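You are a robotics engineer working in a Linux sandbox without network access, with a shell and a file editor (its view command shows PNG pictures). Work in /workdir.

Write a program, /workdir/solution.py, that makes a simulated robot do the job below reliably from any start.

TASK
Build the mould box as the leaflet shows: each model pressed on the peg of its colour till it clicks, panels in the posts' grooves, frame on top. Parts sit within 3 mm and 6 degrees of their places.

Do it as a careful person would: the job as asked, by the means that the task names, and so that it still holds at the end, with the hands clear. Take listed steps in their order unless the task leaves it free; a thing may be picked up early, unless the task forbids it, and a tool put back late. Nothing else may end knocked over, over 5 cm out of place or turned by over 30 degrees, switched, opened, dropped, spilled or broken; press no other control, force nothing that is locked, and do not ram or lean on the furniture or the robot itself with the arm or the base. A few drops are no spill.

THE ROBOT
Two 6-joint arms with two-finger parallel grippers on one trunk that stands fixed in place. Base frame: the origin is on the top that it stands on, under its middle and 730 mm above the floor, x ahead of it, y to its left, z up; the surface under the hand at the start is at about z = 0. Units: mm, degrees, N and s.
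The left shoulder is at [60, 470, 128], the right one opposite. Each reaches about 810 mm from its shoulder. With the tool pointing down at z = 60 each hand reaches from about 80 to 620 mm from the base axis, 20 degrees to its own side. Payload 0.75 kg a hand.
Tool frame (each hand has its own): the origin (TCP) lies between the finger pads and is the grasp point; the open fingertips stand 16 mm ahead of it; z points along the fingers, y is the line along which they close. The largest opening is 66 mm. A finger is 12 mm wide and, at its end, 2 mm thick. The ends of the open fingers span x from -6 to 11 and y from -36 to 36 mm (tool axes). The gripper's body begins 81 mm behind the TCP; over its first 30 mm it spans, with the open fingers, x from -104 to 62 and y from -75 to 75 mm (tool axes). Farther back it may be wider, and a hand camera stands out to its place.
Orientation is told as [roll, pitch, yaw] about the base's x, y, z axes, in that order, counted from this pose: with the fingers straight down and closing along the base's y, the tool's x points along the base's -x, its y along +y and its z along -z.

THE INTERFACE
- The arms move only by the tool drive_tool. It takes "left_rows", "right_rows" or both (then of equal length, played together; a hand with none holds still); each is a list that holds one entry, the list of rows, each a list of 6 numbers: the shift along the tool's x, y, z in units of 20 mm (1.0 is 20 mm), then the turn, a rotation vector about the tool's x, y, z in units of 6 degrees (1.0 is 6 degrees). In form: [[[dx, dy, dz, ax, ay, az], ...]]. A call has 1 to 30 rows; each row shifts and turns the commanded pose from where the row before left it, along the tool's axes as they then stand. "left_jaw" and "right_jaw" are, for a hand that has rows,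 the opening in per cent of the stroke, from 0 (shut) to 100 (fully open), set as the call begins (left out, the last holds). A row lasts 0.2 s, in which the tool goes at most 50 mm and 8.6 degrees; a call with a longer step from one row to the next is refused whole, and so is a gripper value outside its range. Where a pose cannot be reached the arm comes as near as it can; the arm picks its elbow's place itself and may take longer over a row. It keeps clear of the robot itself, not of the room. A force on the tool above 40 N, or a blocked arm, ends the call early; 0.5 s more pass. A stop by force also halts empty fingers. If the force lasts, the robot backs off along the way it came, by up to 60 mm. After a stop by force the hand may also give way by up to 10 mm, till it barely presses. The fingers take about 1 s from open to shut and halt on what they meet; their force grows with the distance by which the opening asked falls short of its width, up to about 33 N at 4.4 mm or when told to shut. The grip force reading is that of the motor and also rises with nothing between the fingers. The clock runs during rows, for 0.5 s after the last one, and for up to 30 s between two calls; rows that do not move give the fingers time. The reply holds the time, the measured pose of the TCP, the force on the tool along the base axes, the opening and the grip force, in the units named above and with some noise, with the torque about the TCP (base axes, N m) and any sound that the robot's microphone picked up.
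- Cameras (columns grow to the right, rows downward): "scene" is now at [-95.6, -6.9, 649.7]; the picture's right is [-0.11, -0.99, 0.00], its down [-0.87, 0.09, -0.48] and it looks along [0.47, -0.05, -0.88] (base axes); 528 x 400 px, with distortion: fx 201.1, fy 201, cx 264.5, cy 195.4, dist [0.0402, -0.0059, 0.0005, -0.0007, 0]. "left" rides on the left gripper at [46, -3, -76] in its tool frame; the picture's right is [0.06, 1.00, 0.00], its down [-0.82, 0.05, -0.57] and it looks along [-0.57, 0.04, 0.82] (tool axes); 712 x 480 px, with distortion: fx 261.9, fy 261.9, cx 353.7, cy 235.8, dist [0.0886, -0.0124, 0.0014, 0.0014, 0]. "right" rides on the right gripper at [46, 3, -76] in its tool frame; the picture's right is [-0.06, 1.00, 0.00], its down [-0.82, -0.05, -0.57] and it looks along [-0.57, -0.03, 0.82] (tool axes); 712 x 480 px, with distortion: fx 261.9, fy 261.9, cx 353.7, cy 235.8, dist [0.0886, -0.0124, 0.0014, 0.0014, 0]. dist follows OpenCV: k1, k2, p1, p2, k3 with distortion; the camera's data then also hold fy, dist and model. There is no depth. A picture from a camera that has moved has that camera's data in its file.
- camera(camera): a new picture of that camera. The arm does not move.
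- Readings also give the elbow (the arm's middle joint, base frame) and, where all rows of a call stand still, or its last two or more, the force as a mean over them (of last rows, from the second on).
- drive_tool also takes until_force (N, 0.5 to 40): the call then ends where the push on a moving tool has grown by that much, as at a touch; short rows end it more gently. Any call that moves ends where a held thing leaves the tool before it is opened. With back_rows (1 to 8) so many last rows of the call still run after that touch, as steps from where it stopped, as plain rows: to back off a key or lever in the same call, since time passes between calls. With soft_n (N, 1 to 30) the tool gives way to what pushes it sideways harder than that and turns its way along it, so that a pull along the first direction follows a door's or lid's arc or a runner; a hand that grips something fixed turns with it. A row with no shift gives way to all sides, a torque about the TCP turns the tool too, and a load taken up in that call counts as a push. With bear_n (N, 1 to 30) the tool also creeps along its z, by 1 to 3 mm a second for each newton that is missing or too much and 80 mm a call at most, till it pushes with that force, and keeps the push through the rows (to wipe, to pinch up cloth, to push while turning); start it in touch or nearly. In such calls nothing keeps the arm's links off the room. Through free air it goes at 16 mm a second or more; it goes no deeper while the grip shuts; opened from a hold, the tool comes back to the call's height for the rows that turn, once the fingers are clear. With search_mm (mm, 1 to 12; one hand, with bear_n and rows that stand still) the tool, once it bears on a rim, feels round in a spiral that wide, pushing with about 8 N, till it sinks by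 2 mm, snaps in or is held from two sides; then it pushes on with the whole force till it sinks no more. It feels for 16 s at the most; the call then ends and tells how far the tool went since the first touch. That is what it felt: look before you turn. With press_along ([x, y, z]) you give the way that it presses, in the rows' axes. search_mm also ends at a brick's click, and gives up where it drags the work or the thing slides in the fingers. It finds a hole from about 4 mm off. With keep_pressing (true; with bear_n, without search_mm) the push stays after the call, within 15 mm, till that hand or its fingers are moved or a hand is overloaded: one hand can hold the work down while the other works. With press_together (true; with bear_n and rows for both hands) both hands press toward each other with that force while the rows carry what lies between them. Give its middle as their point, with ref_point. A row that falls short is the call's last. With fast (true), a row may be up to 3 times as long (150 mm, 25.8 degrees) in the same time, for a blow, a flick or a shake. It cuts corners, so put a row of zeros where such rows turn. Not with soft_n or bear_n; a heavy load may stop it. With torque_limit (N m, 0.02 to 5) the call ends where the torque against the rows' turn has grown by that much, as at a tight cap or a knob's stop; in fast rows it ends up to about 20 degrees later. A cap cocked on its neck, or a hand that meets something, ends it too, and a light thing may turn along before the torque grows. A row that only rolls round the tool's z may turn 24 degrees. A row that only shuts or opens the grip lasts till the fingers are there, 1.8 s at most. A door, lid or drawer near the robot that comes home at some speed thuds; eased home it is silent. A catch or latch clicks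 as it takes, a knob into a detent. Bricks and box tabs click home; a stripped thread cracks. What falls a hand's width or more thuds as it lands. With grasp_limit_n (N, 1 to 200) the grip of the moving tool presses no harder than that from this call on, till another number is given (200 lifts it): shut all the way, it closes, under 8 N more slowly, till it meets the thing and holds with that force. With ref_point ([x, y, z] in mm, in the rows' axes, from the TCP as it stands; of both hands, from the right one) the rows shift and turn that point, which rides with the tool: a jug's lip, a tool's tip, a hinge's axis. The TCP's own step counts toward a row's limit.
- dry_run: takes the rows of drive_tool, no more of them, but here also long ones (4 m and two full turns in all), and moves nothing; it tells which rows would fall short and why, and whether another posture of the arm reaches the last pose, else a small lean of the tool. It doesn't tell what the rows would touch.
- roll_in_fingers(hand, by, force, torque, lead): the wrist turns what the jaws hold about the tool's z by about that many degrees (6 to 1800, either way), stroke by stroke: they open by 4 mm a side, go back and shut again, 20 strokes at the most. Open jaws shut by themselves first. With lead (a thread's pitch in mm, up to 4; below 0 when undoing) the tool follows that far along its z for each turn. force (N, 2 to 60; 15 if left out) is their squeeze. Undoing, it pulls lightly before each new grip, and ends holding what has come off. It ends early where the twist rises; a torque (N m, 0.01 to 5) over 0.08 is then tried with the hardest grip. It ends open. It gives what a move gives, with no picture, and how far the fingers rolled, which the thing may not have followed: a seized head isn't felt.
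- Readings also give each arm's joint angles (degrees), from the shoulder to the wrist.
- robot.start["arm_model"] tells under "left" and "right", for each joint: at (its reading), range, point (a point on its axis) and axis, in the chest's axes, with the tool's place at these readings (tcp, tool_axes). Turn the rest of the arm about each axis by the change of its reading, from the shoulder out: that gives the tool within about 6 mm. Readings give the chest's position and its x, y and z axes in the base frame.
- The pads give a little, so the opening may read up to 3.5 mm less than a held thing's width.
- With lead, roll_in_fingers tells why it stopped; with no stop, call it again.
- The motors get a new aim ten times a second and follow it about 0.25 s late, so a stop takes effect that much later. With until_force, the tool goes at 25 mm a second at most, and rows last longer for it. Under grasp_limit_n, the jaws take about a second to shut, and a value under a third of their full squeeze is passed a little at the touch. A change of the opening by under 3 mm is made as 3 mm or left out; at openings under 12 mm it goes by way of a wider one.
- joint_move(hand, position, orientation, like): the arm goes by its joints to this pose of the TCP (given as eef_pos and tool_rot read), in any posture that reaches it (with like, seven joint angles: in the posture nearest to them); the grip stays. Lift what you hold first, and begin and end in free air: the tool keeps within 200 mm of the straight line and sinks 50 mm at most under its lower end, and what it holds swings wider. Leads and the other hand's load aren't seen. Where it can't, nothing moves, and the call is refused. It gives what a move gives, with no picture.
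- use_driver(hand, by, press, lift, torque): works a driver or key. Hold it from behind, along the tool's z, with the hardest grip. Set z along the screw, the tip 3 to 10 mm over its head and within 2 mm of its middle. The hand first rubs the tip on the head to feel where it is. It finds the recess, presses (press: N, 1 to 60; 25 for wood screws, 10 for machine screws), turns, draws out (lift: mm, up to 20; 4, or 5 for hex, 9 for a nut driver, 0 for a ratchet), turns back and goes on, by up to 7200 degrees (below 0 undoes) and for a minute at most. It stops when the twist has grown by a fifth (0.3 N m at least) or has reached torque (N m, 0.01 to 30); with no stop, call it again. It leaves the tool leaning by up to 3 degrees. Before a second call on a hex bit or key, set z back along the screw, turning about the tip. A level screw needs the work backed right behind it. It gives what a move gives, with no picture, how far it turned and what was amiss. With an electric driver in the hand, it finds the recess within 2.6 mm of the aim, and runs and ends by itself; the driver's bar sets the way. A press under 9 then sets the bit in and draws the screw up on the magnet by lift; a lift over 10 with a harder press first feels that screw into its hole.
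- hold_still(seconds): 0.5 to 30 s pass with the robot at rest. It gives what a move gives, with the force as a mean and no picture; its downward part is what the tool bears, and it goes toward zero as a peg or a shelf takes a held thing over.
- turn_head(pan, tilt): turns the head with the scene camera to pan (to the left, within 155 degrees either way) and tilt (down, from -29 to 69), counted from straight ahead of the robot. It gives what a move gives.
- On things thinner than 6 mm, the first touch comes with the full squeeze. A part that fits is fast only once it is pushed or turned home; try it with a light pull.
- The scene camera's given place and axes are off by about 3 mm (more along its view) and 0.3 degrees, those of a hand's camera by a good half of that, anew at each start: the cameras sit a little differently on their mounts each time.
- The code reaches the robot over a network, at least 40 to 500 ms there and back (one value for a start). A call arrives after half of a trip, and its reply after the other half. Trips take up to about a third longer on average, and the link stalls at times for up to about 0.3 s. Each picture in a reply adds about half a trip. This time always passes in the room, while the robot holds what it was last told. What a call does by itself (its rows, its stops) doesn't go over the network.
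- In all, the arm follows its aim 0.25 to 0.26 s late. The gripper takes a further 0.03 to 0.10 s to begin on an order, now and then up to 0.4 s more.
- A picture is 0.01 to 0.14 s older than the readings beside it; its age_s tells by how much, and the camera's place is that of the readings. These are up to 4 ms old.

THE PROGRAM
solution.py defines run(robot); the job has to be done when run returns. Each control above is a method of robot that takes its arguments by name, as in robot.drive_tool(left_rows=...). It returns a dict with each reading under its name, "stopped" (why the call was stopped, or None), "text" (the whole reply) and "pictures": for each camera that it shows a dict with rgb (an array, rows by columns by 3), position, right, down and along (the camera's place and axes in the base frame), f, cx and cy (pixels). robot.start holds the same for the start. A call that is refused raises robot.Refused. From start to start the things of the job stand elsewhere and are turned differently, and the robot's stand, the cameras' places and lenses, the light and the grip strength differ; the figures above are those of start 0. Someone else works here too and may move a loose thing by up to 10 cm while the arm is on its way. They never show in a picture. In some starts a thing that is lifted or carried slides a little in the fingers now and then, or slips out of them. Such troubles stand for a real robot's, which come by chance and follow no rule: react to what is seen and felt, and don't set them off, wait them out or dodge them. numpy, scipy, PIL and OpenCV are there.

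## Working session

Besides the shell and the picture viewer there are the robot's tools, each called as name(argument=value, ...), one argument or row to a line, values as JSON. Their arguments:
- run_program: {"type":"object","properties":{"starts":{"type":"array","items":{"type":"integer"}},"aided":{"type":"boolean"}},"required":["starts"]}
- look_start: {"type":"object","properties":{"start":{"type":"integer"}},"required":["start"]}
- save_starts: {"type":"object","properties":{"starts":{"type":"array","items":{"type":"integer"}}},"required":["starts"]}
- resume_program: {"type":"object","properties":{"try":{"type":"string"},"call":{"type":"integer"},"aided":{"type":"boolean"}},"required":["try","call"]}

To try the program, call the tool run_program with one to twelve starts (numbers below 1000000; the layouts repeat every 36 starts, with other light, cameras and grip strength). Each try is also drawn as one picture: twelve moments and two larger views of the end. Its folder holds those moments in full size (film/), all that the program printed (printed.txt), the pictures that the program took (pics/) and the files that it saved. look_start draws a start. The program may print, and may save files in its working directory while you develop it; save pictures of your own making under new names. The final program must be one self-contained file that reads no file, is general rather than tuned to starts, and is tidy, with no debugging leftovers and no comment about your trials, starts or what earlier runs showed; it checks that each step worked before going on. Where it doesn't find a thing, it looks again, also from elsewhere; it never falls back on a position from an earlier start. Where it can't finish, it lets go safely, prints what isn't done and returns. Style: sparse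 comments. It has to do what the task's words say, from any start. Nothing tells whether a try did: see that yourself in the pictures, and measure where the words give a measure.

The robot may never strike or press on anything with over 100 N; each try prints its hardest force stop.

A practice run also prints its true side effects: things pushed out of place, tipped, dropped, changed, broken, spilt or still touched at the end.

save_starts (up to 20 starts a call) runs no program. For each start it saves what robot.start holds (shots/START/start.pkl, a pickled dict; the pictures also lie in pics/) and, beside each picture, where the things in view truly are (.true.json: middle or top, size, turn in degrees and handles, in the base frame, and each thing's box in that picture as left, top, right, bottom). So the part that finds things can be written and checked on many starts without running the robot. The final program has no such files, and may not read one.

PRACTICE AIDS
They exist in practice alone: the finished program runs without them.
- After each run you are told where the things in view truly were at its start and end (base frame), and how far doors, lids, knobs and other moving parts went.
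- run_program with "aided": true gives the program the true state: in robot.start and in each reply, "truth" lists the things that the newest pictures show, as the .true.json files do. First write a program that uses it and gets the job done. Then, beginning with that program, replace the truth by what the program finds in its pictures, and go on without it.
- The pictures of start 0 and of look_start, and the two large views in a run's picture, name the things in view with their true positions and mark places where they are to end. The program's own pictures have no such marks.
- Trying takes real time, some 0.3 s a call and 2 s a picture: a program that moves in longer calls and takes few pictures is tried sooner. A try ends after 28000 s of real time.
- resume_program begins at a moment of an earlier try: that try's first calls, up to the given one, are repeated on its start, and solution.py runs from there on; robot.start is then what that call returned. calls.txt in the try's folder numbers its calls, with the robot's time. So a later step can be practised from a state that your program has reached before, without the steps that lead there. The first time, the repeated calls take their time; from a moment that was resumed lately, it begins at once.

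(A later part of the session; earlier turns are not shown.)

```bash
cd /workdir && cat src/a_math.py src/b_shape.py src/c_parts.py
```

```text
"""Builds the mould box: models on their pegs, posts, long panels, short panels, frame."""
import contextlib
import copy
import functools
import itertools

import cv2
import numpy as np
from scipy.optimize import least_squares
from scipy.spatial import ConvexHull
from scipy.spatial.distance import cdist
from scipy.spatial.transform import Rotation

norm = np.linalg.norm
inv = np.linalg.inv


# ---------------------------------------------------------------- poses (mm, degrees)

def turn(axis, angle):
    a = np.radians(np.asarray(angle, float))
    i, j = (axis + 1) % 3, (axis + 2) % 3
    T = np.zeros(a.shape + (4, 4))
    T[..., axis, axis] = T[..., 3, 3] = 1
    T[..., i, i] = T[..., j, j] = np.cos(a)
    T[..., j, i], T[..., i, j] = np.sin(a), -np.sin(a)
    return T


def rx(angle):
    return turn(0, angle)


def ry(angle):
    return turn(1, angle)


def rz(angle):
    return turn(2, angle)


def pose(R, p):
    T = np.eye(4)
    T[:3, :3], T[:3, 3] = R, p
    return T


def shift(x=0.0, y=0.0, z=0.0):
    return pose(np.eye(3), (x, y, z))


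def twist(d):
    return pose(Rotation.from_rotvec(np.radians(d[3:])).as_matrix(), d[:3])


def untwist(T):
    return np.r_[T[:3, 3], Rotation.from_matrix(T[:3, :3]).as_rotvec(degrees=True)]


def apply(T, points):
    offset = T[..., None, :3, 3] if T.ndim > 2 else T[:3, 3]
    return np.asarray(points, float) @ np.swapaxes(T[..., :3, :3], -1, -2) + offset


def nudge(T, d):
    """T shifted along, and turned about its own origin round, the world's axes."""
    return pose(twist(d)[:3, :3] @ T[:3, :3], T[:3, 3] + d[:3])


def about(point, turned):
    return shift(*point) @ turned @ shift(*-point)


def change(A, B):
    """The nudge that takes A to B."""
    return np.r_[B[:3, 3] - A[:3, 3], untwist(B @ inv(A))[3:]]


def heading(v):
    return np.degrees(np.arctan2(v[1], v[0]))


def levelled(T, z):
    return shift(T[0, 3], T[1, 3], z) @ rz(heading(T[:3, 0]))


def angle_between(a, b):
    return np.degrees(np.arctan2(norm(np.cross(a, b)), np.dot(a, b)))


# ---------------------------------------------------------------- arm kinematics

DOWN = ry(180)
UPPER, FORE, HAND, CRANK = 305.85, 300.0, 199.7, 11.23
LIMITS = np.array([[-170, 170], [-100, 66], [26, 172], [-168, 168], [14, 120], [-168, 168]])


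def links(sign, q):
    q = np.asarray(q, float)
    waist = shift(60, -470 * sign, 128) @ rz(sign * q[..., 0])
    shoulder = waist @ ry(q[..., 1])
    elbow = shoulder @ shift(59.55, 0, 300) @ ry(q[..., 2])
    forearm = elbow @ shift(z=FORE) @ rz(sign * q[..., 3])
    wrist = forearm @ ry(q[..., 4])
    return waist, shoulder, elbow, forearm, wrist, wrist @ shift(z=HAND) @ rz(sign * q[..., 5])


def forward(sign, q):
    return links(sign, q)[-1]


def inverse(sign, T):
    d = T[..., :3, 3] - T[..., :3, 2] * HAND - [60, -470 * sign, 128]
    waist = np.degrees(np.arctan2(d[..., 1], d[..., 0]))
    bend = np.arccos(np.clip(((d * d).sum(-1) - UPPER ** 2 - FORE ** 2) / (2 * UPPER * FORE), -1, 1))
    lean = np.arctan2(np.hypot(d[..., 0], d[..., 1]), d[..., 2])
    lean = np.degrees(lean - np.arctan2(FORE * np.sin(bend), UPPER + FORE * np.cos(bend)))
    bend = np.degrees(bend)
    M = ry(-lean - bend) @ rz(-waist) @ T
    return np.stack([sign * waist, lean - CRANK, bend + CRANK,
                     sign * np.degrees(np.arctan2(M[..., 1, 2], M[..., 0, 2])),
                     np.degrees(np.arccos(np.clip(M[..., 2, 2], -1, 1))),
                     sign * np.degrees(np.arctan2(M[..., 2, 1], -M[..., 2, 0]))], -1)


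def jacobian(sign, q, point):
    """The nudge that each joint's degree gives to a point riding on the tool."""
    frames = links(sign, q)
    axes = np.array([T[:3, k] * (sign if k == 2 else 1) for T, k in zip(frames, (2, 1, 1, 2, 1, 2))])
    levers = point - np.array([T[:3, 3] for T in frames])
    return np.c_[np.radians(np.cross(axes, levers)), axes].T


def within_limits(q):
    return np.minimum(q - LIMITS[:, 0], LIMITS[:, 1] - q).min(-1)


# ---------------------------------------------------------------- shapes

def segment(a, b, spacing):
    """Points along a straight edge, each with the piece of edge that it stands for."""
    a, b = np.array(a, float), np.array(b, float)
    n = max(2, int(norm(b - a) / spacing))
    t = (np.arange(n) + 0.75) / (n + 0.5)
    return np.c_[a + (b - a) * t[:, None], np.tile((b - a) / n, (n, 1))]


def outline(corners, z, spacing):
    return np.vstack([segment((*a, z), (*b, z), spacing) for a, b in zip(corners, np.roll(corners, -1, 0))])


def prism(corners, z0, z1, spacing):
    uprights = [segment((*c, z0), (*c, z1), 1.5 * spacing) for c in corners]
    return np.vstack([outline(corners, z0, spacing), outline(corners, z1, spacing)] + uprights)


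def rectangle(hx, hy, x=0.0, y=0.0):
    return np.array([(-hx, -hy), (hx, -hy), (hx, hy), (-hx, hy)], float) + (x, y)


def circle(r, z, n, x=0.0, y=0.0):
    step = 2 * np.pi / n
    c, s = r * np.cos(np.arange(n) * step), r * np.sin(np.arange(n) * step)
    return np.c_[x + c, y + s, np.full(n, z), -s * step, c * step, np.zeros(n)]


def block(x0, x1, y0, y1, z0, z1):
    return np.array(list(itertools.product((x0, x1), (y0, y1), (z0, z1))), float)


class Lathe:
    """A round body on the z axis through (x, y), given as (radius, height) from the bottom up."""

    def __init__(self, profile, x=0.0, y=0.0):
        self.profile, self.centre = np.array(profile, float), np.array([x, y, 0.0])

    def hulls(self):
        rings = [circle(r, z, 12)[:, :3] + self.centre for r, z in self.profile]
        return [np.vstack([a, b]) for a, b in zip(rings, rings[1:]) if abs(a[0, 2] - b[0, 2]) > 0.3]

    def edges(self, eye):
        """Creases and contour as seen from eye."""
        eye = eye - self.centre
        p = np.vstack([[0, self.profile[0, 1]], self.profile, [0, self.profile[-1, 1]]])
        along = np.diff(p, axis=0)
        length = norm(along, axis=1)
        normal = along[:, ::-1] * [1, -1] / length[:, None]
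        found = []
        for (r, z), below, above in zip(self.profile, normal, normal[1:]):
            ring = circle(r, z, int(10 + 2.4 * r))
            facing = np.c_[ring[:, :2] @ eye[:2] / r - r, np.full(len(ring), eye[2] - z)]
            a, b = facing @ below > 0, facing @ above > 0
            found.append(ring[(a != b) | (a & b & (below @ above < 0.75))])
        for start, d, n, size in zip(p, along, normal, length):
            cosine = (start[0] * n[0] - n[1] * (eye[2] - start[1])) / (n[0] * np.hypot(*eye[:2]) + 1e-9)
            if abs(cosine) < 1 and size > 1.2:
                for a in np.arctan2(eye[1], eye[0]) + np.arccos(cosine) * np.array([1, -1]):
                    ends = [(r * np.cos(a), r * np.sin(a), z) for r, z in (start, start + d)]
                    found.append(segment(*ends, 1.5))
        return np.vstack(found) + np.r_[self.centre, 0, 0, 0]


def planes(points):
    return np.unique(ConvexHull(points).equations.round(4), axis=0)


class Shape:
    """Edges to look for, and convex pieces that hide what lies behind them."""

    def __init__(self, lines=np.zeros((0, 6)), hulls=(), lathes=(), grey=1.0):
        self.lines, self.lathes, self.grey = lines, lathes, grey
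        self.hulls = list(hulls) + [h for lathe in lathes for h in lathe.hulls()]
        faces = [planes(h) for h in self.hulls]
        self.first = np.cumsum([0] + [len(f) for f in faces])[:-1]
        self.faces = np.vstack(faces)
        self.corners = np.vstack(self.hulls)
        self.low, self.high = self.corners.min(0), self.corners.max(0)
        self.middle, self.radius = (self.low + self.high) / 2, norm(self.high - self.low) / 2

    def hides(self, eye, points, margin=-0.12):
        rays = points - eye
        hidden = norm(np.cross(rays, self.middle - eye), axis=1) < (self.radius + 2) * norm(rays, axis=1)
        at_eye = self.faces[:, :3] @ eye + self.faces[:, 3] - margin
        rate = rays[hidden] @ self.faces[:, :3].T
        t = -at_eye / np.where(abs(rate) < 1e-9, 1e-9, rate)
        enters = np.maximum.reduceat(np.where(rate <= -1e-9, t, 0), self.first, axis=1)
        leaves = np.minimum.reduceat(np.where(rate > -1e-9, t, 1), self.first, axis=1)
        hidden[hidden] = (np.maximum(enters, 0) < np.minimum(leaves, 1)).any(1)
        return hidden

    def edges(self, eye):
        found = np.vstack([self.lines] + [lathe.edges(eye) for lathe in self.lathes])
        return found[~self.hides(eye, found[:, :3])]


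class Group:
    """Shapes that stand fixed to each other, seen as one."""

    def __init__(self, members):
        self.members = [(shape, T, inv(T)) for shape, T in members]
        self.middle, self.radius, self.grey = members[0][0].middle, members[0][0].radius, members[0][0].grey

    def hides(self, eye, points, margin=-0.12):
        return np.any([shape.hides(apply(back, eye), apply(back, points), margin)
                       for shape, _, back in self.members], 0)

    def edges(self, eye):
        found = []
        for shape, T, back in self.members:
            own = shape.edges(apply(back, eye))
            found.append(np.c_[apply(T, own[:, :3]), own[:, 3:] @ T[:3, :3].T])
        found = np.vstack(found)
        return found[~self.hides(eye, found[:, :3])]


def box(x0, x1, y0, y1, z0, z1):
    """A piece of bulk to keep clear of: pose, half sizes, radius round its z."""
    return shift((x0 + x1) / 2, (y0 + y1) / 2, (z0 + z1) / 2), abs(np.array([x1 - x0, y1 - y0, z1 - z0])) / 2, 0


def drum(r, z0, z1, x=0.0, y=0.0):
    return shift(x, y, (z0 + z1) / 2), np.array([0, 0, (z1 - z0) / 2]), r


def corners_of(piece):
    T, (x, y, z), r = piece
    rim = (rectangle(x, y)[:, None] + circle(r, 0, 12 if r else 1)[:, :2]).reshape(-1, 2)
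    return apply(T, [(*p, side * z) for p in rim for side in (1, -1)])


def moved(T, bulk):
    return [(T @ at, half, r) for at, half, r in bulk]


# ---------------------------------------------------------------- the kit

BASE_TOP, SOCKET, PEG, PIN, WALL = 16.0, 10.0, 7.0, 9.0, 52.0
CORNERS = rectangle(70, 50)
PEGS = {"red": -38.0, "purple": 0.0, "yellow": 38.0}
PAD_MIDDLE, TIP = 2.5, 16.0


class Grip:
    """The tool's pose on a part: the pads pinch at point, with the fingertips overhang beyond it."""

    def __init__(self, point, turned, overhang, width, cost, on_table=False):
        self.T = shift(*point) @ turned @ DOWN @ shift(-PAD_MIDDLE, 0, overhang - TIP)
        self.width, self.cost, self.on_table = width, cost, on_table
        self.opening = min(width + 15, 66)

    def altered(self, **changes):
        other = copy.copy(self)
        vars(other).update(changes)
        return other


class Kind:
    """What is known of one sort of thing.

    rests: how it can lie on a level top; same: its symmetries; seats: its places on the base;
    entry: how far above a seat it begins to engage; patch: its colour, and that patch's radius and heights;
    makeshifts: grips for when none of the usual ones will do; sure: the share of its edges that a good fit shows."""

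    def __init__(self, name, patch, shape, bulk, rests=(np.eye(4),), same=(np.eye(4),), grips=(), seats=(), entry=0.0,
                 makeshifts=(), sure=0.55):
        self.name, self.patch, self.shape, self.bulk, self.sure = name, patch, shape, bulk, sure
        lever = max(0.5, np.radians(norm(shape.high[:2])))
        self.weight = np.array([1, 1, 0.4, lever, lever, lever if len(shape.lines) else 0.03])
        self.same, self.grips, self.seats, self.entry = np.array(same), grips, seats, entry
        self.makeshifts = [*makeshifts] + [grip.altered(opening=grip.width + 7, cost=grip.cost + 1) for grip in [*grips, *makeshifts]]
        self.rests = []
        for R in rests:
            x, y, _ = apply(R, shape.middle)
            self.rests.append(shift(-x, -y, -apply(R, shape.corners)[:, 2].min()) @ R)


def base_kind():
    hole = 11.5
    lines = [prism(rectangle(95, 75), -BASE_TOP, 0, 4)]
    lines += [prism(rectangle(hole, hole, *corner), -SOCKET + 0.3, 0, 2) for corner in CORNERS]
    lines += [circle(12, 0.4, 32, x) for x in PEGS.values()]
    hulls = [block(hole - 70, 70 - hole, -75, 75, -BASE_TOP, 0), block(-95, 95, hole - 50, 50 - hole, -BASE_TOP, 0)]
    for k in (1, -1):
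        hulls += [block(-95, 95, k * 75, k * (50 + hole), -BASE_TOP, 0), block(k * 95, k * (70 + hole), -75, 75, -BASE_TOP, 0)]
    bulk = [box(-95, 95, -75, 75, -BASE_TOP, 0)] + [drum(3, 0, PEG, x) for x in PEGS.values()]
    return Kind("base", ("purple", 12, [BASE_TOP]), Shape(np.vstack(lines), hulls), bulk)


def model_kind(name, colour, profile, tilt, pinch, bulk):
    def width_at(z):
        return 2 * np.interp(z, *np.array(profile).T[::-1])

    costs = {0: 0.3, 20: 0.2, 38: 0, 45: 0, 52: 0.1, 60: 0.5, 75: 0.3, 90: 0, 110: 0.5, 135: 1}
    grips = [Grip((0, 0, pinch), ry(side * lean), 7, width_at(pinch), cost)
             for lean, cost in costs.items() for side in ((1, -1) if lean else (1,))]
    height = profile[-1][1]
    by_foot = [Grip((0, 0, 4.5), ry(lean), 6, 16, 1) for lean in (-135, -110, -90, -60, 60, 90, 110, 135)]
    by_head = [Grip((0, 0, height - 4), ry(lean), 4, width_at(height - 4), 1.5) for lean in (-60, -45, 45, 60)]
    by_ends = [Grip((x, 0, height / 2), rx(side), overhang, height, 1.5 + abs(x) / 3)
               for side in (90, -90) for x, overhang in ((0, 6), (-4, 3), (4, 3))]
    return Kind(name, (colour, 13, [13]), Shape(lathes=[Lathe(profile)], grey=0.4), bulk, (ry(tilt), np.eye(4), rx(180)),
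                rz(np.arange(0, 360, 15)), grips, [shift(PEGS[colour])], PEG, by_foot + by_head + by_ends)


def post_kind():
    h, w, d, top = 11, 3.2, 6.1, WALL + SOCKET
    section = np.array([(-h, -h), (h, -h), (h, -w), (d, -w), (d, w), (h, w), (h, h), (w, h), (w, d), (-w, d), (-w, h), (-h, h)])
    hulls = [block(-h, d, -h, d, 0, top), block(0, h, -h, -w, 0, top), block(-h, -w, 0, h, 0, top), block(w, h, w, h, 0, top)]
    pin = Lathe([(4.5, top), (4.5, top + PIN - 1.2), (3.3, top + PIN)])
    costs = {0: 0, -15: 0.2, -30: 0.6, -42: 1.2, -50: 2, 15: 0.6, 30: 1.8, 45: 2.6}
    grips = [Grip((0, 0, 51), rz(yaw) @ ry(lean), 9, 22, cost) for yaw in (0, 90, 180, 270) for lean, cost in costs.items()]
    lying = [Grip((0, 0, z), rz(yaw) @ ry(lean), 6, 22, 1) for yaw in (0, 90, 180, 270)
             for z, lean in ((53, -45), (53, 45), (53, -58), (53, 58), (50, 90), (50, -90), (31, 90), (31, -90), (10, 120), (10, -120))]
    return Kind("post", ("dark", 12, [12, 35, 58]), Shape(prism(section, 0, top, 2), hulls, [pin]),
                [box(-h, h, -h, h, 0, top), drum(4.5, top, top + PIN)],
                [np.eye(4)] + [ry(90) @ rz(a) for a in (0, 90, 180, 270)], grips=grips,
                seats=[shift(*corner, -SOCKET) @ rz(90 * i) for i, corner in enumerate(CORNERS)], entry=SOCKET, makeshifts=lying)


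def panel_kind(name, half, seats):
    extent = (-half, half, -2.5, 2.5, 0, WALL)
    flip = shift(z=WALL) @ ry(180)
    costs = {0: 0, -15: 0.2, -30: 0.7, -42: 3, 15: 0.3, 30: 1, 42: 3.4}
    grips = [Grip((x, 0, WALL - 11), ry(lean), 9, 5, cost + (x / 20) ** 2)
             for x in (0, -18, 18, -33, 33) for lean, cost in costs.items()]
    across = [Grip((x, 0, WALL / 2), rx(90) @ ry(lean), 1.6, WALL, 1 + abs(lean) / 20, on_table=True)
              for x in (0, -16, 16) for lean in (0, -20, 20)]
    return Kind(name, ("blue", 40, [25]), Shape(prism(rectangle(half, 2.5), 0, WALL, 3), [block(*extent)], grey=0.5), [box(*extent)],
                (np.eye(4), rx(90)), (np.eye(4), rz(180), flip, flip @ rz(180)), grips, seats, WALL, across, sure=0.62)


def frame_kind():
    top = 10.7
    pieces = [(12, 12, *corner) for corner in CORNERS]
    bars = [(58, 7, 0, 50), (58, 7, 0, -50), (7, 38, 70, 0), (7, 38, -70, 0)]
    lines = [prism(rectangle(*piece), 0, top, 3) for piece in pieces] + [circle(5.2, top, 16, *corner) for corner in CORNERS]
    lines += [outline(rectangle(*bar), z, 4) for bar in bars for z in (0.2, top - 0.2)]
    extents = [(x - hx, x + hx, y - hy, y + hy, 0, top) for hx, hy, x, y in pieces + bars]
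    flip = shift(z=top) @ ry(180)
    grips = [Grip(point, rz(yaw + back) @ ry(lean), 3.2 - abs(lean) / 25, 14, cost + abs(lean) / 25)
             for point, yaw, cost in (((0, 50, 5), 0, 0), ((70, 0, 5), 90, 0.6))
             for back in (0, 180) for lean in (0, -15, 15, -28, 28)]
    return Kind("frame", ("orange", 90, [9]), Shape(np.vstack(lines), [block(*e) for e in extents], grey=0.5), [box(*e) for e in extents],
                same=(np.eye(4), rz(180), flip, flip @ rz(180)), grips=grips, seats=[shift(z=WALL)], entry=PIN, sure=0.66)


def leaflet_kind():
    cells = [segment((0, y, 14), (0, y, 276), 10) for y in (-101, 1, 102)] + [segment((0, -200, 146), (0, 200, 146), 10)]
    squares = [outline(rectangle(*r), 0, 6)[:, [2, 1, 0, 5, 4, 3]] for r in ((149, 209, 155, 0), (36, 44, 70, -150))]
    lines = np.vstack(cells + squares)
    lean = ry(26.5)
    shape = Shape(np.c_[apply(lean, lines[:, :3]), apply(lean, lines[:, 3:])], [apply(lean, block(0.3, 3, -211, 211, 0, 305))])
    return Kind("leaflet", None, shape, moved(lean, [box(-4, 110, -216, 216, 0, 310)]))


BASE, POST, FRAME, LEAFLET = base_kind(), post_kind(), frame_kind(), leaflet_kind()
MODELS = [
    model_kind("cask", "purple", [(8, 0), (8, 9), (9.2, 9), (11.1, 11.5), (12.2, 18), (12.3, 26.2), (11, 33.5), (9.2, 35)],
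               79, 22, [drum(12.1, 0, 35)]),
    model_kind("buoy", "red", [(8, 0), (8, 9), (12.5, 12.2), (13.1, 16), (12.5, 19), (7.2, 21.8), (3.2, 33), (4.4, 34), (3, 39)],
               90, 15.5, [drum(12.8, 0, 21), drum(6.5, 21, 39)]),
    model_kind("capstan", "yellow", [(8, 0), (8, 9), (12, 9), (12, 13), (8, 15), (6.1, 22.8), (7, 28), (11.3, 30.4), (11.1, 34), (6, 35.5)],
               93, 12, [drum(12, 0, 36)]),
]
LONG = panel_kind("long panel", 63.5, [shift(0, y) for y in (-50, 50)])
SHORT = panel_kind("short panel", 43.5, [shift(x) @ rz(90) for x in (-70, 70)])
PANELS = [LONG, SHORT]
ORDER = [*MODELS, POST, *PANELS, FRAME]
RACK = Kind("slotted block", ("blue", 70, [35]), Shape(prism(rectangle(36, 72), 0, 22, 4), [block(-36, 36, -72, 72, 0, 22)], grey=0.5),
            [box(-36, 36, -72, 72, 0, 22)])
SLOTS = [(kind, shift(0, y, 8)) for kind, y in ((SHORT, -54), (SHORT, -18), (LONG, 18), (LONG, 54))]


# ---------------------------------------------------------------- the robot's own bulk

# a finger from its tip back: z, x from and to, y of the inner and the outer face
FINGER = np.array([(16, -1.5, 6.5, 0, 1.5), (-30, -19, 20, 3.5, 20), (-45, -25, 29, 4.5, 24),
                   (-55, -29, 32, 5.3, 25), (-64, -29, 30, 6, 25), (-75, -29, 22, 6, 25)])
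BODY = np.array([(x, y, -85, 19) for x in (-21, 0, 19) for y in np.linspace(-66, 66, 7)]
                + [(0, y, -103, 34) for y in (-52, -18, 18, 52)]
                + [(48, 0, -79, 19), (-87, 0, -119, 42), (-50, 0, -120, 27), (0, 0, -135, 46), (0, 0, -170, 48)])


def finger_shape(opening):
    one = np.array([(x, y + opening / 2, z) for z, *sizes in FINGER for x in sizes[:2] for y in sizes[2:]])
    return Shape(hulls=[one, one * [1, -1, 1]])


def finger_balls(opening):
    balls = []
    for z in (14.5, 11, 6, 0, -7, -15, -24, -34, -45, -57):
        x0, x1, y0, y1 = (np.interp(-z, -FINGER[:, 0], column) for column in FINGER.T[1:])
        r = (y1 - y0) / 2
        balls += [(x, side * (opening / 2 + y0 + r), z, r) for x in np.linspace(x0 + r, x1 - r, 3) for side in (1, -1)]
    return np.array(balls)


@functools.lru_cache(maxsize=None)
def hand_balls(opening):
    return np.vstack([finger_balls(opening), BODY])


def arm_balls(sign, q):
    """Centres and radii of balls round the upper arm (the first five), forearm and wrist."""
    _, shoulder, elbow, _, wrist, _ = links(sign, q)
    centres = [apply(shoulder, [(0, 0, 20), (0, 0, 110), (0, 0, 180), (0, 0, 250), (25, 0, 300)]),
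               apply(elbow, [(0, 0, z) for z in (0, 60, 120, 180, 240)]), apply(wrist, [(0, 0, 0)])]
    return np.concatenate(centres, -2), np.array([60, 36, 36, 36, 50, 52, 42, 36, 42, 46, 52.0])


PLINTH = [drum(68, 0, 150), box(-190, -40, -58, 58, 0, 75)] + [(rz(a) @ shift(z=10), np.array([102, 42, 10]), 0) for a in (0, 45, 90, 135)]
PLINTHS = moved(shift(60, -470), PLINTH) + moved(shift(60, 470), PLINTH)
# round the shoulders the robot refuses to take a hand, going by its readings
KEEP_OUT = [(shift(60, y, 37) @ rz(a), np.array([118 if a % 90 else 113, 46, 38]), 0) for y in (-470, 470) for a in (0, 45, 90, 135)]
MAST = [drum(50, 0, 70)] + moved(shift(z=50) @ ry(-9), [box(-30, 30, -30, 30, 0, 700)])
SURROUNDINGS = [box(-300, 900, -900, -580, 0, 900), box(552, 900, -600, -270, 0, 135), box(585, 900, -600, 900, 0, 60),
                box(190, 600, 462, 900, 0, 70), box(470, 900, 520, 1000, 0, 270)]
```

```bash
cd /workdir && python3 dev/build.py MAX_FAILS=14 WATCHDOG=540; (timeout -s INT 550 python3 dev/mock.py 4 > /tmp/mock4.txt 2>&1 &) ; cat src/d_view.py src/e_plan.py
```

```text
2080 lines
# ---------------------------------------------------------------- pictures

OPPONENT = np.array([[0.577, 0.577, 0.577], [0.707, -0.707, 0], [0.408, 0.408, -0.816]], np.float32)
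# middle hue, its spread, least saturation
HUES = {"red": (2, 10, 0.4), "orange": (19, 7, 0.52), "yellow": (49, 9, 0.38), "blue": (203, 20, 0.28),
        "pale blue": (203, 20, 0.19), "purple": (265, 25, 0.22)}


def camera_pose(picture):
    R = np.c_[picture["right"], picture["down"], picture["along"]]
    return pose(Rotation.from_matrix(R).as_matrix(), picture["position"])


def white_of(picture):
    pixels = cv2.blur(picture["rgb"].astype(np.float32), (5, 5)).reshape(-1, 3)[::7]
    pale = pixels[pixels.min(1) >= 0.75 * pixels.max(1)]
    low, high = np.percentile(pale.sum(1), [70, 92])
    return pale[(pale.sum(1) >= low) & (pale.sum(1) <= high)].mean(0)


def sample(image, pixels):
    return cv2.remap(image, pixels.astype(np.float32), None, cv2.INTER_LINEAR, borderMode=cv2.BORDER_REPLICATE)


class View:
    """One picture, its camera's pose T, and the things known to stand in the way: (owner, shape, pose)."""

    def __init__(self, picture, T, white):
        self.T, self.blockers, self.least_grey = T, [], 0
        self.f = np.array([picture["f"], picture["fy"]])
        self.c = np.array([picture["cx"], picture["cy"]])
        self.dist = np.array(picture["dist"], float)
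        self.load((picture["rgb"] * 160.0 / white).astype(np.float32))

    def load(self, rgb):
        self.raw, self.rgb = rgb, cv2.GaussianBlur(rgb, (0, 0), 0.7)
        self.image = self.rgb @ OPPONENT.T
        self.size = np.array(rgb.shape[1::-1])
        self.grain = 1.0 + 1.6 * np.median(norm(np.diff(self.image, axis=1), axis=2))
        self.ridges = {}

    def coarse(self):
        small = copy.copy(self)
        small.f, small.c = self.f / 4, (self.c - 1.5) / 4
        small.load(cv2.resize(self.rgb, None, fx=0.25, fy=0.25, interpolation=cv2.INTER_AREA))
        return small

    def in_hand(self, tool):
        """The view counted from the tool, with the shade between the fingers lightened."""
        other, back = copy.copy(self), inv(tool)
        other.T, other.blockers = back @ self.T, [(owner, shape, back @ T) for owner, shape, T in self.blockers]
        other.load(np.sqrt(640 * np.maximum(self.raw, 1)))
        other.least_grey = 1
        return other

    def project(self, points):
        p = (points - self.T[:3, 3]) @ self.T[:3, :3]
        depth = np.maximum(p[..., 2], 1e-3)
        x, y = p[..., 0] / depth, p[..., 1] / depth
        r = np.minimum(x * x + y * y, 4)
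        k1, k2, p1, p2, k3 = self.dist
        return np.stack([x * k + 2 * p1 * x * y + p2 * (r + 2 * x * x),
                         y * k + p1 * (r + 2 * y * y) + 2 * p2 * x * y], -1) * self.f + self.c

    def scale(self, point):
        """Millimetres per pixel."""
        return max((point - self.T[:3, 3]) @ self.T[:3, 2], 20.0) / self.f[0]

    def sees(self, points, but=()):
        uv = self.project(points)
        seen = ((uv > 3) & (uv < self.size - 4)).all(1)
        for owner, shape, T in self.blockers:
            if seen.any() and owner not in but:
                back = inv(T)
                seen[seen] = ~shape.hides(apply(back, self.T[:3, 3]), apply(back, points[seen]), 0.6)
        return seen

    def likeness(self, colour):
        hue, saturation, value = cv2.split(cv2.cvtColor(self.rgb / 160, cv2.COLOR_RGB2HSV))
        if colour == "dark":
            return np.clip((0.62 - value) / 0.16, 0, 1) * np.clip((0.34 - saturation) / 0.1, 0, 1)
        middle, spread, least = HUES[colour]
        near = np.clip(1.7 - abs((hue - middle + 180) % 360 - 180) / spread, 0, 1)
        return near * np.clip((saturation - least) / 0.15 + 0.5, 0, 1) * (value > 0.12)

    def tint(self, colour, points):
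        return sample(self.likeness(colour), self.project(points)[None])[0]

    def cover(self, hulls, balls=()):
        """The part of the picture that these convex pieces and balls take up."""
        mask = np.zeros(self.rgb.shape[:2], np.uint8)
        for hull in hulls:
            uv = self.project(hull[(hull - self.T[:3, 3]) @ self.T[:3, 2] > 8])
            if len(uv) > 2:
                cv2.fillConvexPoly(mask, cv2.convexHull(np.clip(uv, -5000, 5000).round().astype(np.int32)), 1)
        for *centre, r in balls:
            uv = np.clip(self.project(np.array(centre)), -5000, 5000)
            cv2.circle(mask, (int(uv[0]), int(uv[1])), int(1.1 * r / self.scale(np.array(centre))), 1, -1)
        return cv2.dilate(mask, np.ones((3, 3), np.uint8), iterations=int(self.f[0] / 120)) > 0

    def spots(self, colour, radius, heights, area, covered):
        """Places (x, y) in the area where a patch of that colour and about that radius stands out, best first."""
        cell, rim = 3 + radius // 30, 30 + 1.5 * radius
        x, y = np.meshgrid(np.arange(area[0] - rim, area[1] + rim, cell), np.arange(area[2] - rim, area[3] + rim, cell))
        like = np.pad((self.likeness(colour) * ~covered)[1:-1, 1:-1], 1)
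        top = np.mean([sample(like, self.project(np.stack([x, y, np.full(x.shape, z)], -1))) for z in heights], 0)
        score = cv2.GaussianBlur(top, (0, 0), 0.6 * radius / cell) - cv2.GaussianBlur(top, (0, 0), 1.7 * radius / cell)
        width = 2 * int(1.5 * radius / cell) + 1
        peaks = (score >= cv2.dilate(score, np.ones((width, width), np.uint8))) & (score > 0.015)
        peaks &= (x >= area[0]) & (x <= area[1]) & (y >= area[2]) & (y <= area[3])
        return sorted(zip(score[peaks], np.c_[x[peaks], y[peaks]]), key=lambda entry: -entry[0])

    def edges(self, shape, T, but=()):
        """The shape's visible edge points (own frame), with their pixels, normals and lengths in the picture."""
        found = shape.edges(apply(inv(T), self.T[:3, 3]))
        found = found[self.sees(apply(T, found[:, :3]), but)]
        uv = self.project(apply(T, found[:, :3]))
        along = self.project(apply(T, found[:, :3] + 0.1 * found[:, 3:])) - uv
        length = norm(along, axis=1) + 1e-9
        return found[:, :3], uv, along[:, ::-1] * [1, -1] / length[:, None], np.minimum(10 * length, 12)

    def nearest_edges(self, uv, normal, reach, grey):
        """Distance along each normal to the likeliest edge, and its strength over the grain."""
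        t = np.arange(-reach - 1, reach + 1.01, 0.5)
        across = uv[:, None] + normal[:, None] * t[:, None]
        side = (normal[:, ::-1] * [1, -1])[:, None]
        profile = sum(sample(self.image, across + k * side) for k in (-1, 0, 1)) * np.array([max(grey, self.least_grey), 1, 1]) / 3
        slope, t = norm(profile[:, 2:] - profile[:, :-2], axis=2), t[1:-1]
        peak = (slope[:, 1:-1] >= slope[:, :-2]) & (slope[:, 1:-1] > slope[:, 2:])
        capped = np.minimum(slope[:, 1:-1], 4 * self.grain) + 0.15 * slope[:, 1:-1]
        i = np.argmax(capped * peak * np.exp(-0.5 * (t[1:-1] / (0.7 * reach)) ** 2), 1) + 1
        row = np.arange(len(i))
        a, b, c = slope[row, i - 1], slope[row, i], slope[row, i + 1]
        fine = np.clip(0.25 * (c - a) / np.maximum(2 * b - a - c, 1e-6), -0.25, 0.25)
        return t[i] + fine, b * peak[row, i - 1] / self.grain

    def ridge(self, grey):
        """Edge strength for eight directions, for trying many poses at once."""
        if grey not in self.ridges:
            image = self.image * np.array([max(grey, self.least_grey), 1, 1], np.float32)
            gx, gy = (cv2.Sobel(image, -1, i, 1 - i) / 8 for i in (1, 0))
            xx, xy, yy = (gx * gx).sum(2), (gx * gy).sum(2), (gy * gy).sum(2)
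            maps = []
            for a in np.arange(8) * np.pi / 8:
                aligned = (xx - yy) * np.cos(2 * a) + 2 * xy * np.sin(2 * a)
                maps.append(cv2.GaussianBlur(aligned / (xx + yy + 2 * self.grain ** 2), (0, 0), 0.7))
            self.ridges[grey] = np.array(maps, np.float32)
        return self.ridges[grey]

    def support(self, shape, uv, normal):
        way = np.round(np.arctan2(normal[:, 1], normal[:, 0]) * 8 / np.pi).astype(int) % 8
        at = np.clip(np.round(uv).astype(int), 0, self.size - 1)
        return self.ridge(shape.grey)[way, at[..., 1], at[..., 0]]


class Fit:
    """A pose, the share of the expected edges that the pictures show there, and their length in pixels."""

    def __init__(self, T, share=0.0, length=0.0, spread=None):
        self.T, self.share, self.length, self.spread = T, share, length, spread
        self.evidence = (share - 0.3) * length


def best_of(fits):
    return max(fits, key=lambda found: found.evidence if found.length else -np.inf, default=Fit(np.eye(4)))


def fit(views, shape, T, slack, but=(), prior=None, reaches=(4, 2.5, 1.5, 1.5)):
    """Lays the shape's edges on the pictures'. slack: the spread of the pose about prior, per world axis."""
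    prior, weight = T if prior is None else prior, 1 / np.array(slack, float) ** 2
    for reach in reaches:
        terms = []
        for view in views:
            points, uv, normal, length = view.edges(shape, T, but)
            if len(points):
                miss, strength = view.nearest_edges(uv, normal, reach, shape.grey)
                world = apply(T, points)
                moves = [np.tile(e, (len(world), 1)) for e in np.eye(3)]
                moves += [np.cross(np.radians(e), world - T[:3, 3]) for e in np.eye(3)]
                J = [((view.project(world + 0.01 * m) - uv) * normal).sum(1) * 100 for m in moves]
                terms.append(np.c_[np.array(J).T, miss, strength, length])
        if sum(map(len, terms)) < 8:
            return Fit(T)
        terms = np.vstack(terms)
        J, (miss, strength, length) = terms[:, :6], terms[:, 6:].T
        trust = np.clip((strength - 0.7) / 2.5, 0, 1) * length / (4 + length.sum() / 400)
        d, back = np.zeros(6), change(T, prior)
        for width in reach * np.array([0.7, 0.45, 0.3, 0.25, 0.25]):
            w = trust / (1 + ((miss - J @ d) / width) ** 2)
            spread = inv(J.T @ (J * w[:, None]) + np.diag(weight))
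            d = spread @ (J.T @ (w * miss) + weight * back)
        T = nudge(T, d)
        met = np.clip(strength - 0.6, 0, 1) * np.exp(-((miss - J @ d) / 0.9) ** 2)
    return Fit(T, met @ length / length.sum(), length.sum(), spread)


def search(view, shape, poses, span, but=(), axes=(0, 1)):
    """Slides each of the poses along the two axes by up to span; returns the best place of each, best first."""
    step = 1.4 * view.scale(poses[0][:3, 3])
    steps = np.arange(-int(span / step), int(span / step) + 1) * step
    grid = np.array(list(itertools.product(steps, steps))) @ np.eye(3)[list(axes)]
    ranked = []
    for T in poses:
        points, uv, normal, length = view.edges(shape, T, but)
        if len(points) >= 12:
            skip = int(2 * len(points) / min(length.sum(), 400)) + 1
            pixels = view.project(apply(T, points[::skip]) + grid[:, None])
            score = view.support(shape, pixels, normal[::skip]) @ length[::skip] * skip
            ranked.append((score.max(), shift(*grid[score.argmax()]) @ T))
    return [T for _, T in sorted(ranked, key=lambda entry: -entry[0])]


def edge_on_handicap(view, tool, thing, others):
    """What counts against poses of a held panel, whose long edges look much the same however it has slid or swung:
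    how far its ends would lie off those of the blue strip between the fingers, and a little for any swing."""
    eye, angles = apply(inv(tool), view.T[:3, 3]), np.arange(-8, 78, 0.2)
    rays = ry(-angles)[:, :3, 2]
    pixels = view.project(apply(tool, eye * [1, 0, 1] + np.array([70 * rays, 140 * rays])))
    blue = sample(view.likeness("pale blue"), pixels).max(0) - 0.5
    blue = np.where(sample(np.float32(view.cover(others)), pixels).any(0), np.minimum(blue, 0), blue)
    gain = 0.4 * np.cumsum(blue)

    def handicap(poses):
        corners = apply(poses, thing.kind.shape.corners) - eye
        seen = np.degrees(np.arctan2(-corners[..., 0], corners[..., 2]))
        short = (gain - np.minimum.accumulate(gain)).max() - np.interp(seen.max(-1), angles, gain) + np.interp(seen.min(-1), angles, gain)
        swing = np.degrees(np.arccos(np.minimum(poses[..., :3, 0] @ thing.local[:3, 0], 1)))
        return 0.11 * np.log(np.maximum(2 * short, 1)) + 0.01 * np.minimum(swing, 6)

    return handicap


def refit_held(view, thing, slack, handicap=lambda poses: 0):
    """The part's pose in the fingers, and whether it has left the one it was taken in, as it fits clearly better swung or slid."""
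    shape, far = thing.kind.shape, 20 if thing.kind is FRAME else 9
    swing, far_swung = (76, 8) if thing.kind in PANELS else (48, 3)
    stayed, fits, ranked = fit([view], shape, thing.local, slack, [thing], thing.taken), [], []
    slides = np.array([shift(x, 0, z) for x in np.arange(-far, far + 0.1, 0.6) for z in np.arange(-9, 13, 1.5)])
    for angle in range(-swing, swing + 1, 4):
        T = about(np.array([PAD_MIDDLE, 0, 10]), ry(angle)) @ thing.local
        points, _, normal, length = (column[::2] for column in view.edges(shape, T, [thing]))
        tried = slides[norm(slides[:, :3, 3], axis=1) < (far + 5 if abs(angle) < 10 else far_swung)]
        if len(points) >= 8:
            score = view.support(shape, view.project(apply(tried @ T, points)), normal) @ length / length.sum()
            score -= 0.004 * norm(tried[:, :3, 3], axis=1) + handicap(tried @ T)
            ranked.append((score.max(), tried[score.argmax()] @ T))
    for _, T in sorted(ranked, key=lambda entry: -entry[0])[:5]:
        fits.append(fit([view], shape, T, (1.5, 1, 1.5, 1, 2, 1), [thing], reaches=(3, 2, 1.5)))

    def worth(found):
        gone = norm(apply(found.T, shape.corners) - apply(stayed.T, shape.corners), axis=1).mean()
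        return found.share - handicap(found.T) - (found is not stayed) * (0.05 + 0.012 * min(gone, 10))

    found = max([stayed] + fits, key=worth)
    return found, found is not stayed


def track(view, shape, poses, span, slack, but=(), axes=(0, 1)):
    """The best fit near any of the poses; a thing that is large in the picture is first sought in a coarse copy."""
    large = shape.radius > 90 * view.scale(apply(poses[0], shape.middle))
    first, fits = view.coarse() if large else view, []
    for prior in search(first, shape, poses, span, but, axes)[:3]:
        T = fit([first], shape, prior, slack, but).T if large else prior
        fits.append(fit([view], shape, T, slack, but, prior))
    return best_of(fits)


# ---------------------------------------------------------------- planning

RELAY = 4.0  # the cost of setting a part down, or passing it to the other hand, on the way
BACKED = shift(z=-32)  # where the hand stands for its last look before a grip
RANDOM = np.random.default_rng(0)
MID_AIR = np.array([pose(R, RANDOM.uniform((230, -110, 190), (370, 110, 280)))
                    for R in Rotation.from_quat(RANDOM.normal(size=(3000, 4))).as_matrix()])


class Trouble(Exception):
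    """A step didn't come out as it should."""


class Bulk:
    def __init__(self, pieces):
        T = np.array([piece[0] for piece in pieces])
        self.axes, self.centre = T[:, :3, :3], T[:, :3, 3]
        self.half, self.round = np.array([piece[1] for piece in pieces]), np.array([piece[2] for piece in pieces])
        self.extent = np.einsum("kij,kj->ki", abs(self.axes), self.half + self.round[:, None] * [1, 1, 0])

    def gap(self, centres, radii):
        """The least distance from each set of balls, as far as it is under 40 mm."""
        low, high = centres.min((0, 1)) - radii.max() - 40, centres.max((0, 1)) + radii.max() + 40
        k = ((self.centre + self.extent > low) & (self.centre - self.extent < high)).all(1)
        if not k.any():
            return np.full(len(centres), 40.0)
        out = abs((centres.reshape(-1, 3) - self.centre[k, None]) @ self.axes[k]) - self.half[k, None]
        side = np.hypot(np.maximum(out[..., 0], 0), np.maximum(out[..., 1], 0)) - self.round[k, None]
        side += np.minimum(out[..., :2].max(-1), 0)
        d = np.hypot(np.maximum(side, 0), np.maximum(out[..., 2], 0)) + np.minimum(np.maximum(side, out[..., 2]), 0)
        return np.minimum((d.min(0).reshape(centres.shape[:2]) - radii).min(1), 40)


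def line(sign, A, B):
    """Joint angles along the straight way from A to B."""
    d = change(A, B)
    n = int(max(norm(d[:3]) / 8, norm(d[3:]) / 3)) + 1
    return inverse(sign, np.array([nudge(A, d * t) for t in np.linspace(0, 1, n + 1)]))


def lifted(T, heights):
    raised = np.repeat(T[None], len(heights), 0)
    raised[:, 2, 3] += heights
    return raised


def hand_at(T, opening):
    balls = hand_balls(opening)
    return np.c_[apply(T, balls[:, :3]), balls[:, 3]]


def limb_at(sign, q, opening):
    return np.vstack([np.c_[arm_balls(sign, q)], hand_at(forward(sign, q), opening)])


def gap_between(balls, others):
    return (cdist(balls[:, :3], others[:, :3]) - balls[:, 3:] - others[:, 3]).min()


class Space:
    """The room that one arm has among the given bulk."""

    def __init__(self, arm, bulk):
        self.sign, self.shunned, self.offsets = arm.sign, arm.shunned, arm.offsets
        self.round_hand, self.round_arm, self.keep_out = Bulk(bulk + PLINTHS), Bulk(bulk), Bulk(KEEP_OUT)

    def room(self, q, opening, load=None):
        """Per posture, the gap to the nearest thing and the gap to the table."""
        balls = hand_balls(opening) if load is None else np.vstack([hand_balls(opening), load])
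        T = forward(self.sign, q)
        hand, (arm, radii) = apply(T, balls[:, :3]), arm_balls(self.sign, q)
        own = norm(apply(T, BODY[::2, :3])[:, :, None] - arm[:, None, :5], axis=-1) - radii[:5] - BODY[::2, 3:]
        gaps = [self.round_hand.gap(hand, balls[:, 3]), self.round_arm.gap(arm[:, 1:], radii[1:]), own.min((1, 2))]
        return np.min(gaps + [self.allowance(q, opening) + 9], 0), (hand[..., 2] - balls[:, 3]).min(1)

    def allowance(self, q, opening):
        """Per posture, about how far the hand is from where the robot refuses to take it."""
        balls = hand_balls(opening)
        return self.keep_out.gap(apply(forward(self.sign, q - self.offsets), balls[:, :3]), balls[:, 3])

    def spare(self, q):
        """Degrees to the nearest joint limit or shunned posture."""
        return np.min([within_limits(q)] + [norm((q - other) * [1, 1, 1, 0.4, 0.6, 0.3], axis=-1) - 15 for other in self.shunned], 0)

    def rate(self, T, opening, lift, need=1.0):
        """Per tool pose, the cost of working there and leaving it; infinite where that can't be done."""
        ways = [shift(z=height) @ T for height in np.linspace(0, lift, 4)] + [T @ BACKED]
        q = inverse(self.sign, np.stack(ways, 1))
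        spare, cost = self.spare(q).min(1), np.full(len(T), np.inf)
        good = (spare > 0) & (T[:, 2, 2] < -0.45) & (abs(T[:, 2, 1]) < 0.3)
        if good.any():
            gap, height = (value.reshape(-1, 5).min(1) for value in self.room(q[good].reshape(-1, 6), opening))
            lean, roll = np.degrees(np.arccos(np.minimum(-T[good, 2, 2], 1))), np.degrees(np.arcsin(T[good, 2, 1]))
            sums = (lean / 50) ** 2 + (roll / 12) ** 2 + 3 * np.maximum(0, 1 - (gap - need) / 12) ** 2
            sums += np.maximum(0, 1 - spare[good] / 12) ** 2 + (np.maximum(0, 62 - q[good, 0, 2]) / 20) ** 2
            sums += 5 * np.maximum(0, 1 - self.allowance(q[good, 0], opening) / 12) ** 2
            cost[good] = np.where((gap > need) & (height > 0.3), sums, np.inf)
        return cost

    def awkwardness(self, T):
        """Per tool pose in mid air, the cost of the posture; and the postures there and backed off."""
        q = inverse(self.sign, np.stack([T, T @ BACKED], 1))
        spare = self.spare(q).min(1)
        cost = 3 * np.maximum(0, 1 - spare / 30) ** 2 + (1 + T[:, 2, 2]) ** 2 / 2 + (q[:, 0, 3] / 150) ** 2
        return np.where(spare > 6, cost, np.inf), q

    def above(self, T, opening):
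        """The pose straight over T from which to travel."""
        column = lifted(T, np.linspace(0, np.clip(185 - T[2, 3], 0, 150), 12))
        q = inverse(self.sign, column)
        gap = self.room(q, opening)[0]
        good = (within_limits(q) > -2) & (gap >= min(gap[0], 10) - 3)
        good[0] = True
        return column[len(good) - 1 if good.all() else good.argmin() - 1]

    def route(self, a, b, opening, load):
        """Postures to pass, from a to b, that keep the arm and its load clear."""
        at_ends = np.minimum(*self.room(np.array([a, b]), opening, load)) - 2
        ends = forward(self.sign, np.array([a, b]))[:, :3, 3]
        weight, scatter = np.array([1, 1, 1, 0.4, 0.4, 0.3]), np.array([6, 12, 16, 15, 15, 40])

        def free(p, q, margin):
            path = np.linspace(p, q, int((abs(q - p) * weight).max() / 2) + 3)
            away = norm(forward(self.sign, path)[:, None, :3, 3] - ends, axis=-1)
            return (np.minimum(*self.room(path, opening, load)) >= np.minimum(margin, (at_ends + away / 5).min(1))).all()

        for margin in (24, 14):
            if free(a, b, margin):
                return [a, b]
            for spread in np.linspace(0.25, 1.5, 80):
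                shares = [0.5] if RANDOM.random() < 0.5 else [0.1, 0.9]
                step = spread * ([0, -14, 0, 0, 0, 0] + RANDOM.normal(size=(len(shares), 6)) * scatter)
                stops = [a, *np.clip(a + np.outer(shares, b - a) + step, *LIMITS.T), b]
                if all(free(p, q, margin) for p, q in zip(stops, stops[1:])):
                    return stops
        # else grow paths from both ends till two of them meet
        trees = [[[a]], [[b]]]
        for k in range(900):
            own, other, margin = trees[k % 2], trees[1 - k % 2], 14 if k < 500 else 7
            path = own[int(len(own) * RANDOM.random() ** 2)]
            q = np.clip(path[-1] + RANDOM.uniform(0.2, 1.6) * RANDOM.normal(size=6) * scatter, *LIMITS.T)
            if free(path[-1], q, margin):
                own.append(path + [q])
                for rest in sorted(other, key=lambda rest: norm((rest[-1] - q) * weight))[:2]:
                    if free(q, rest[-1], margin):
                        return (own[-1] + rest[::-1])[::-1 if k % 2 else 1]
        raise Trouble("no free way for the arm")

    def viewpoints(self, target, distance, leans=(0, 20, 35), need=15):
        """Tool poses that show the target above the fingers, with their costs and postures."""
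        poses = np.array([shift(*target) @ rz(way) @ ry(lean) @ rz(yaw - way) @ DOWN @ shift(-8, 0, -distance)
                          for lean in leans for way in range(0, 360 if lean else 1, 45) for yaw in range(0, 360, 30)])
        q = inverse(self.sign, poses)
        keep = self.spare(q) > 4
        if keep.any():
            keep[keep] = np.minimum(*self.room(q[keep], 66)) > need
        return poses[keep], q[keep]


class Carry:
    """One move of a part by one arm: the grip (in the part's own frame), where the part goes, and who takes it there."""

    def __init__(self, cost, sign=0, grip=None, hold=None, goal=None, seat=None, onward=None):
        self.cost, self.sign, self.grip, self.hold = cost, sign, grip, hold
        self.goal, self.seat, self.onward = goal, seat, onward


class Planner:
    """Finds how to bring a part to one of its seats, by way of the table or of the other hand if need be.

    Its tables tell, per arm and grip, the cost of having the part somewhere and the tool's pose there."""

    def __init__(self, kind, spaces, grips):
        self.kind, self.spaces, self.grips = kind, spaces, grips
        self.holds = kind.same[None] @ np.array([grip.T for grip in grips])[:, None]
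        self.own_cost = np.array([grip.cost for grip in grips]) / 2

    def table(self, T, lift, wanted=True):
        tools = T @ self.holds
        costs = np.full((2, *tools.shape[:2]), np.inf)
        for space, cost, rows in zip(self.spaces, costs, np.broadcast_to(wanted, costs.shape[:2])):
            for opening in {grip.opening for grip in self.grips}:
                some = rows & [grip.opening == opening for grip in self.grips]
                cost[some] = space.rate(tools[some].reshape(-1, 4, 4), opening, lift).reshape(-1, tools.shape[1])
        return costs.min(2) + self.own_cost, tools[np.arange(len(tools)), costs.argmin(2)]

    def holding(self, sign, T):
        """The table for a part at T that this arm holds by the last of the grips."""
        costs = np.full((2, len(self.holds)), np.inf)
        costs[[space.sign for space in self.spaces].index(sign), -1] = 0
        return costs, np.array([T @ self.holds[:, 0]] * 2)

    def meeting(self, giver, taker):
        """The cost of the best place in mid air for the part to change hands, and that place."""
        sides = [(space, carry.grip.opening, *space.awkwardness(MID_AIR @ carry.hold))
                 for carry in (giver, taker) for space in self.spaces if space.sign == carry.sign]
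        costs = sides[0][2] + sides[1][2]
        for k in np.argsort(costs)[:min(np.isfinite(costs).sum(), 25)]:
            room = min(np.min(space.room(q[k], opening)) for space, opening, _, q in sides)
            gap = min(gap_between(*(limb_at(space.sign, q[k, 0] - told * space.offsets, opening) for space, opening, _, q in sides))
                      for told in (0, 1))
            if room > 22 and gap > 12:
                return costs[k], MID_AIR[k]
        return np.inf, None

    def handover(self, T, source, end, best):
        """A carry that ends in the other hand, if there is a better one than best."""
        pairs, start = [], source[0] - self.own_cost
        end = np.minimum(end, end.min() + RELAY + self.own_cost)
        for a, b in ((0, 1), (1, 0)):
            for g, k in itertools.product(np.argsort(start[a])[:20], np.argsort(end[b])[:12]):
                if RELAY + start[a, g] + end[b, k] < best.cost:
                    giver = Carry(RELAY + start[a, g], self.spaces[a].sign, self.grips[g], inv(T) @ source[1][a, g])
                    for hold in self.holds[k]:
                        gap = gap_between(hand_at(giver.hold, giver.grip.opening), hand_at(hold, self.grips[k].opening))
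                        cost = end[b, k] + 3 * max(0, 1 - (gap - 12) / 24) ** 2
                        pairs += [(giver, Carry(cost, self.spaces[b].sign, self.grips[k], hold))] * int(gap > 12)
        for giver, taker in sorted(pairs, key=lambda pair: pair[0].cost + pair[1].cost)[:40]:
            if giver.cost + taker.cost + 0.8 < best.cost:
                cost, goal = self.meeting(giver, taker)
                if giver.cost + taker.cost + cost < best.cost:
                    best = Carry(giver.cost + taker.cost + cost, giver.sign, giver.grip, giver.hold, goal, onward=taker)
        return best

    def plan(self, T, source, seats, spots, regrip):
        """source: the table for taking hold; seats: the free ones by number; spots: places on the table with penalties."""
        def carry(table, extra, seat=None):
            costs = source[0] + table[0] + extra
            at = np.unravel_index(costs.argmin(), costs.shape)
            hold = inv(T) @ source[1][at]
            return Carry(costs[at], self.spaces[at[0]].sign, self.grips[at[1]], hold, table[1][at] @ inv(hold), seat)

        ends = {number: self.table(seat, self.kind.entry + 22) for number, seat in seats.items()}
        best = min((carry(table, 4 * RELAY * regrip, number) for number, table in ends.items()), key=lambda found: found.cost)
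        start, end = source[0], np.min([costs for costs, _ in ends.values()], 0)
        if self.kind in PANELS:
            return self.handover(T, source, end, best)
        wanted, idle = (start < start.min() + 2.5) | (end < end.min() + 2.5), 0
        for penalty, spot in spots:
            if not RELAY + penalty + start.min() + end.min() < best.cost - 0.3 or idle > 40 and best.cost < 2.5 * RELAY:
                break
            there = self.table(spot, 40, wanted)
            found = carry(there, RELAY + penalty + min((there[0] + end).min(), end.min() + 2 * RELAY))
            best, idle = (found, 0) if found.cost < best.cost - 0.1 else (best, idle + 1)
        return best
```

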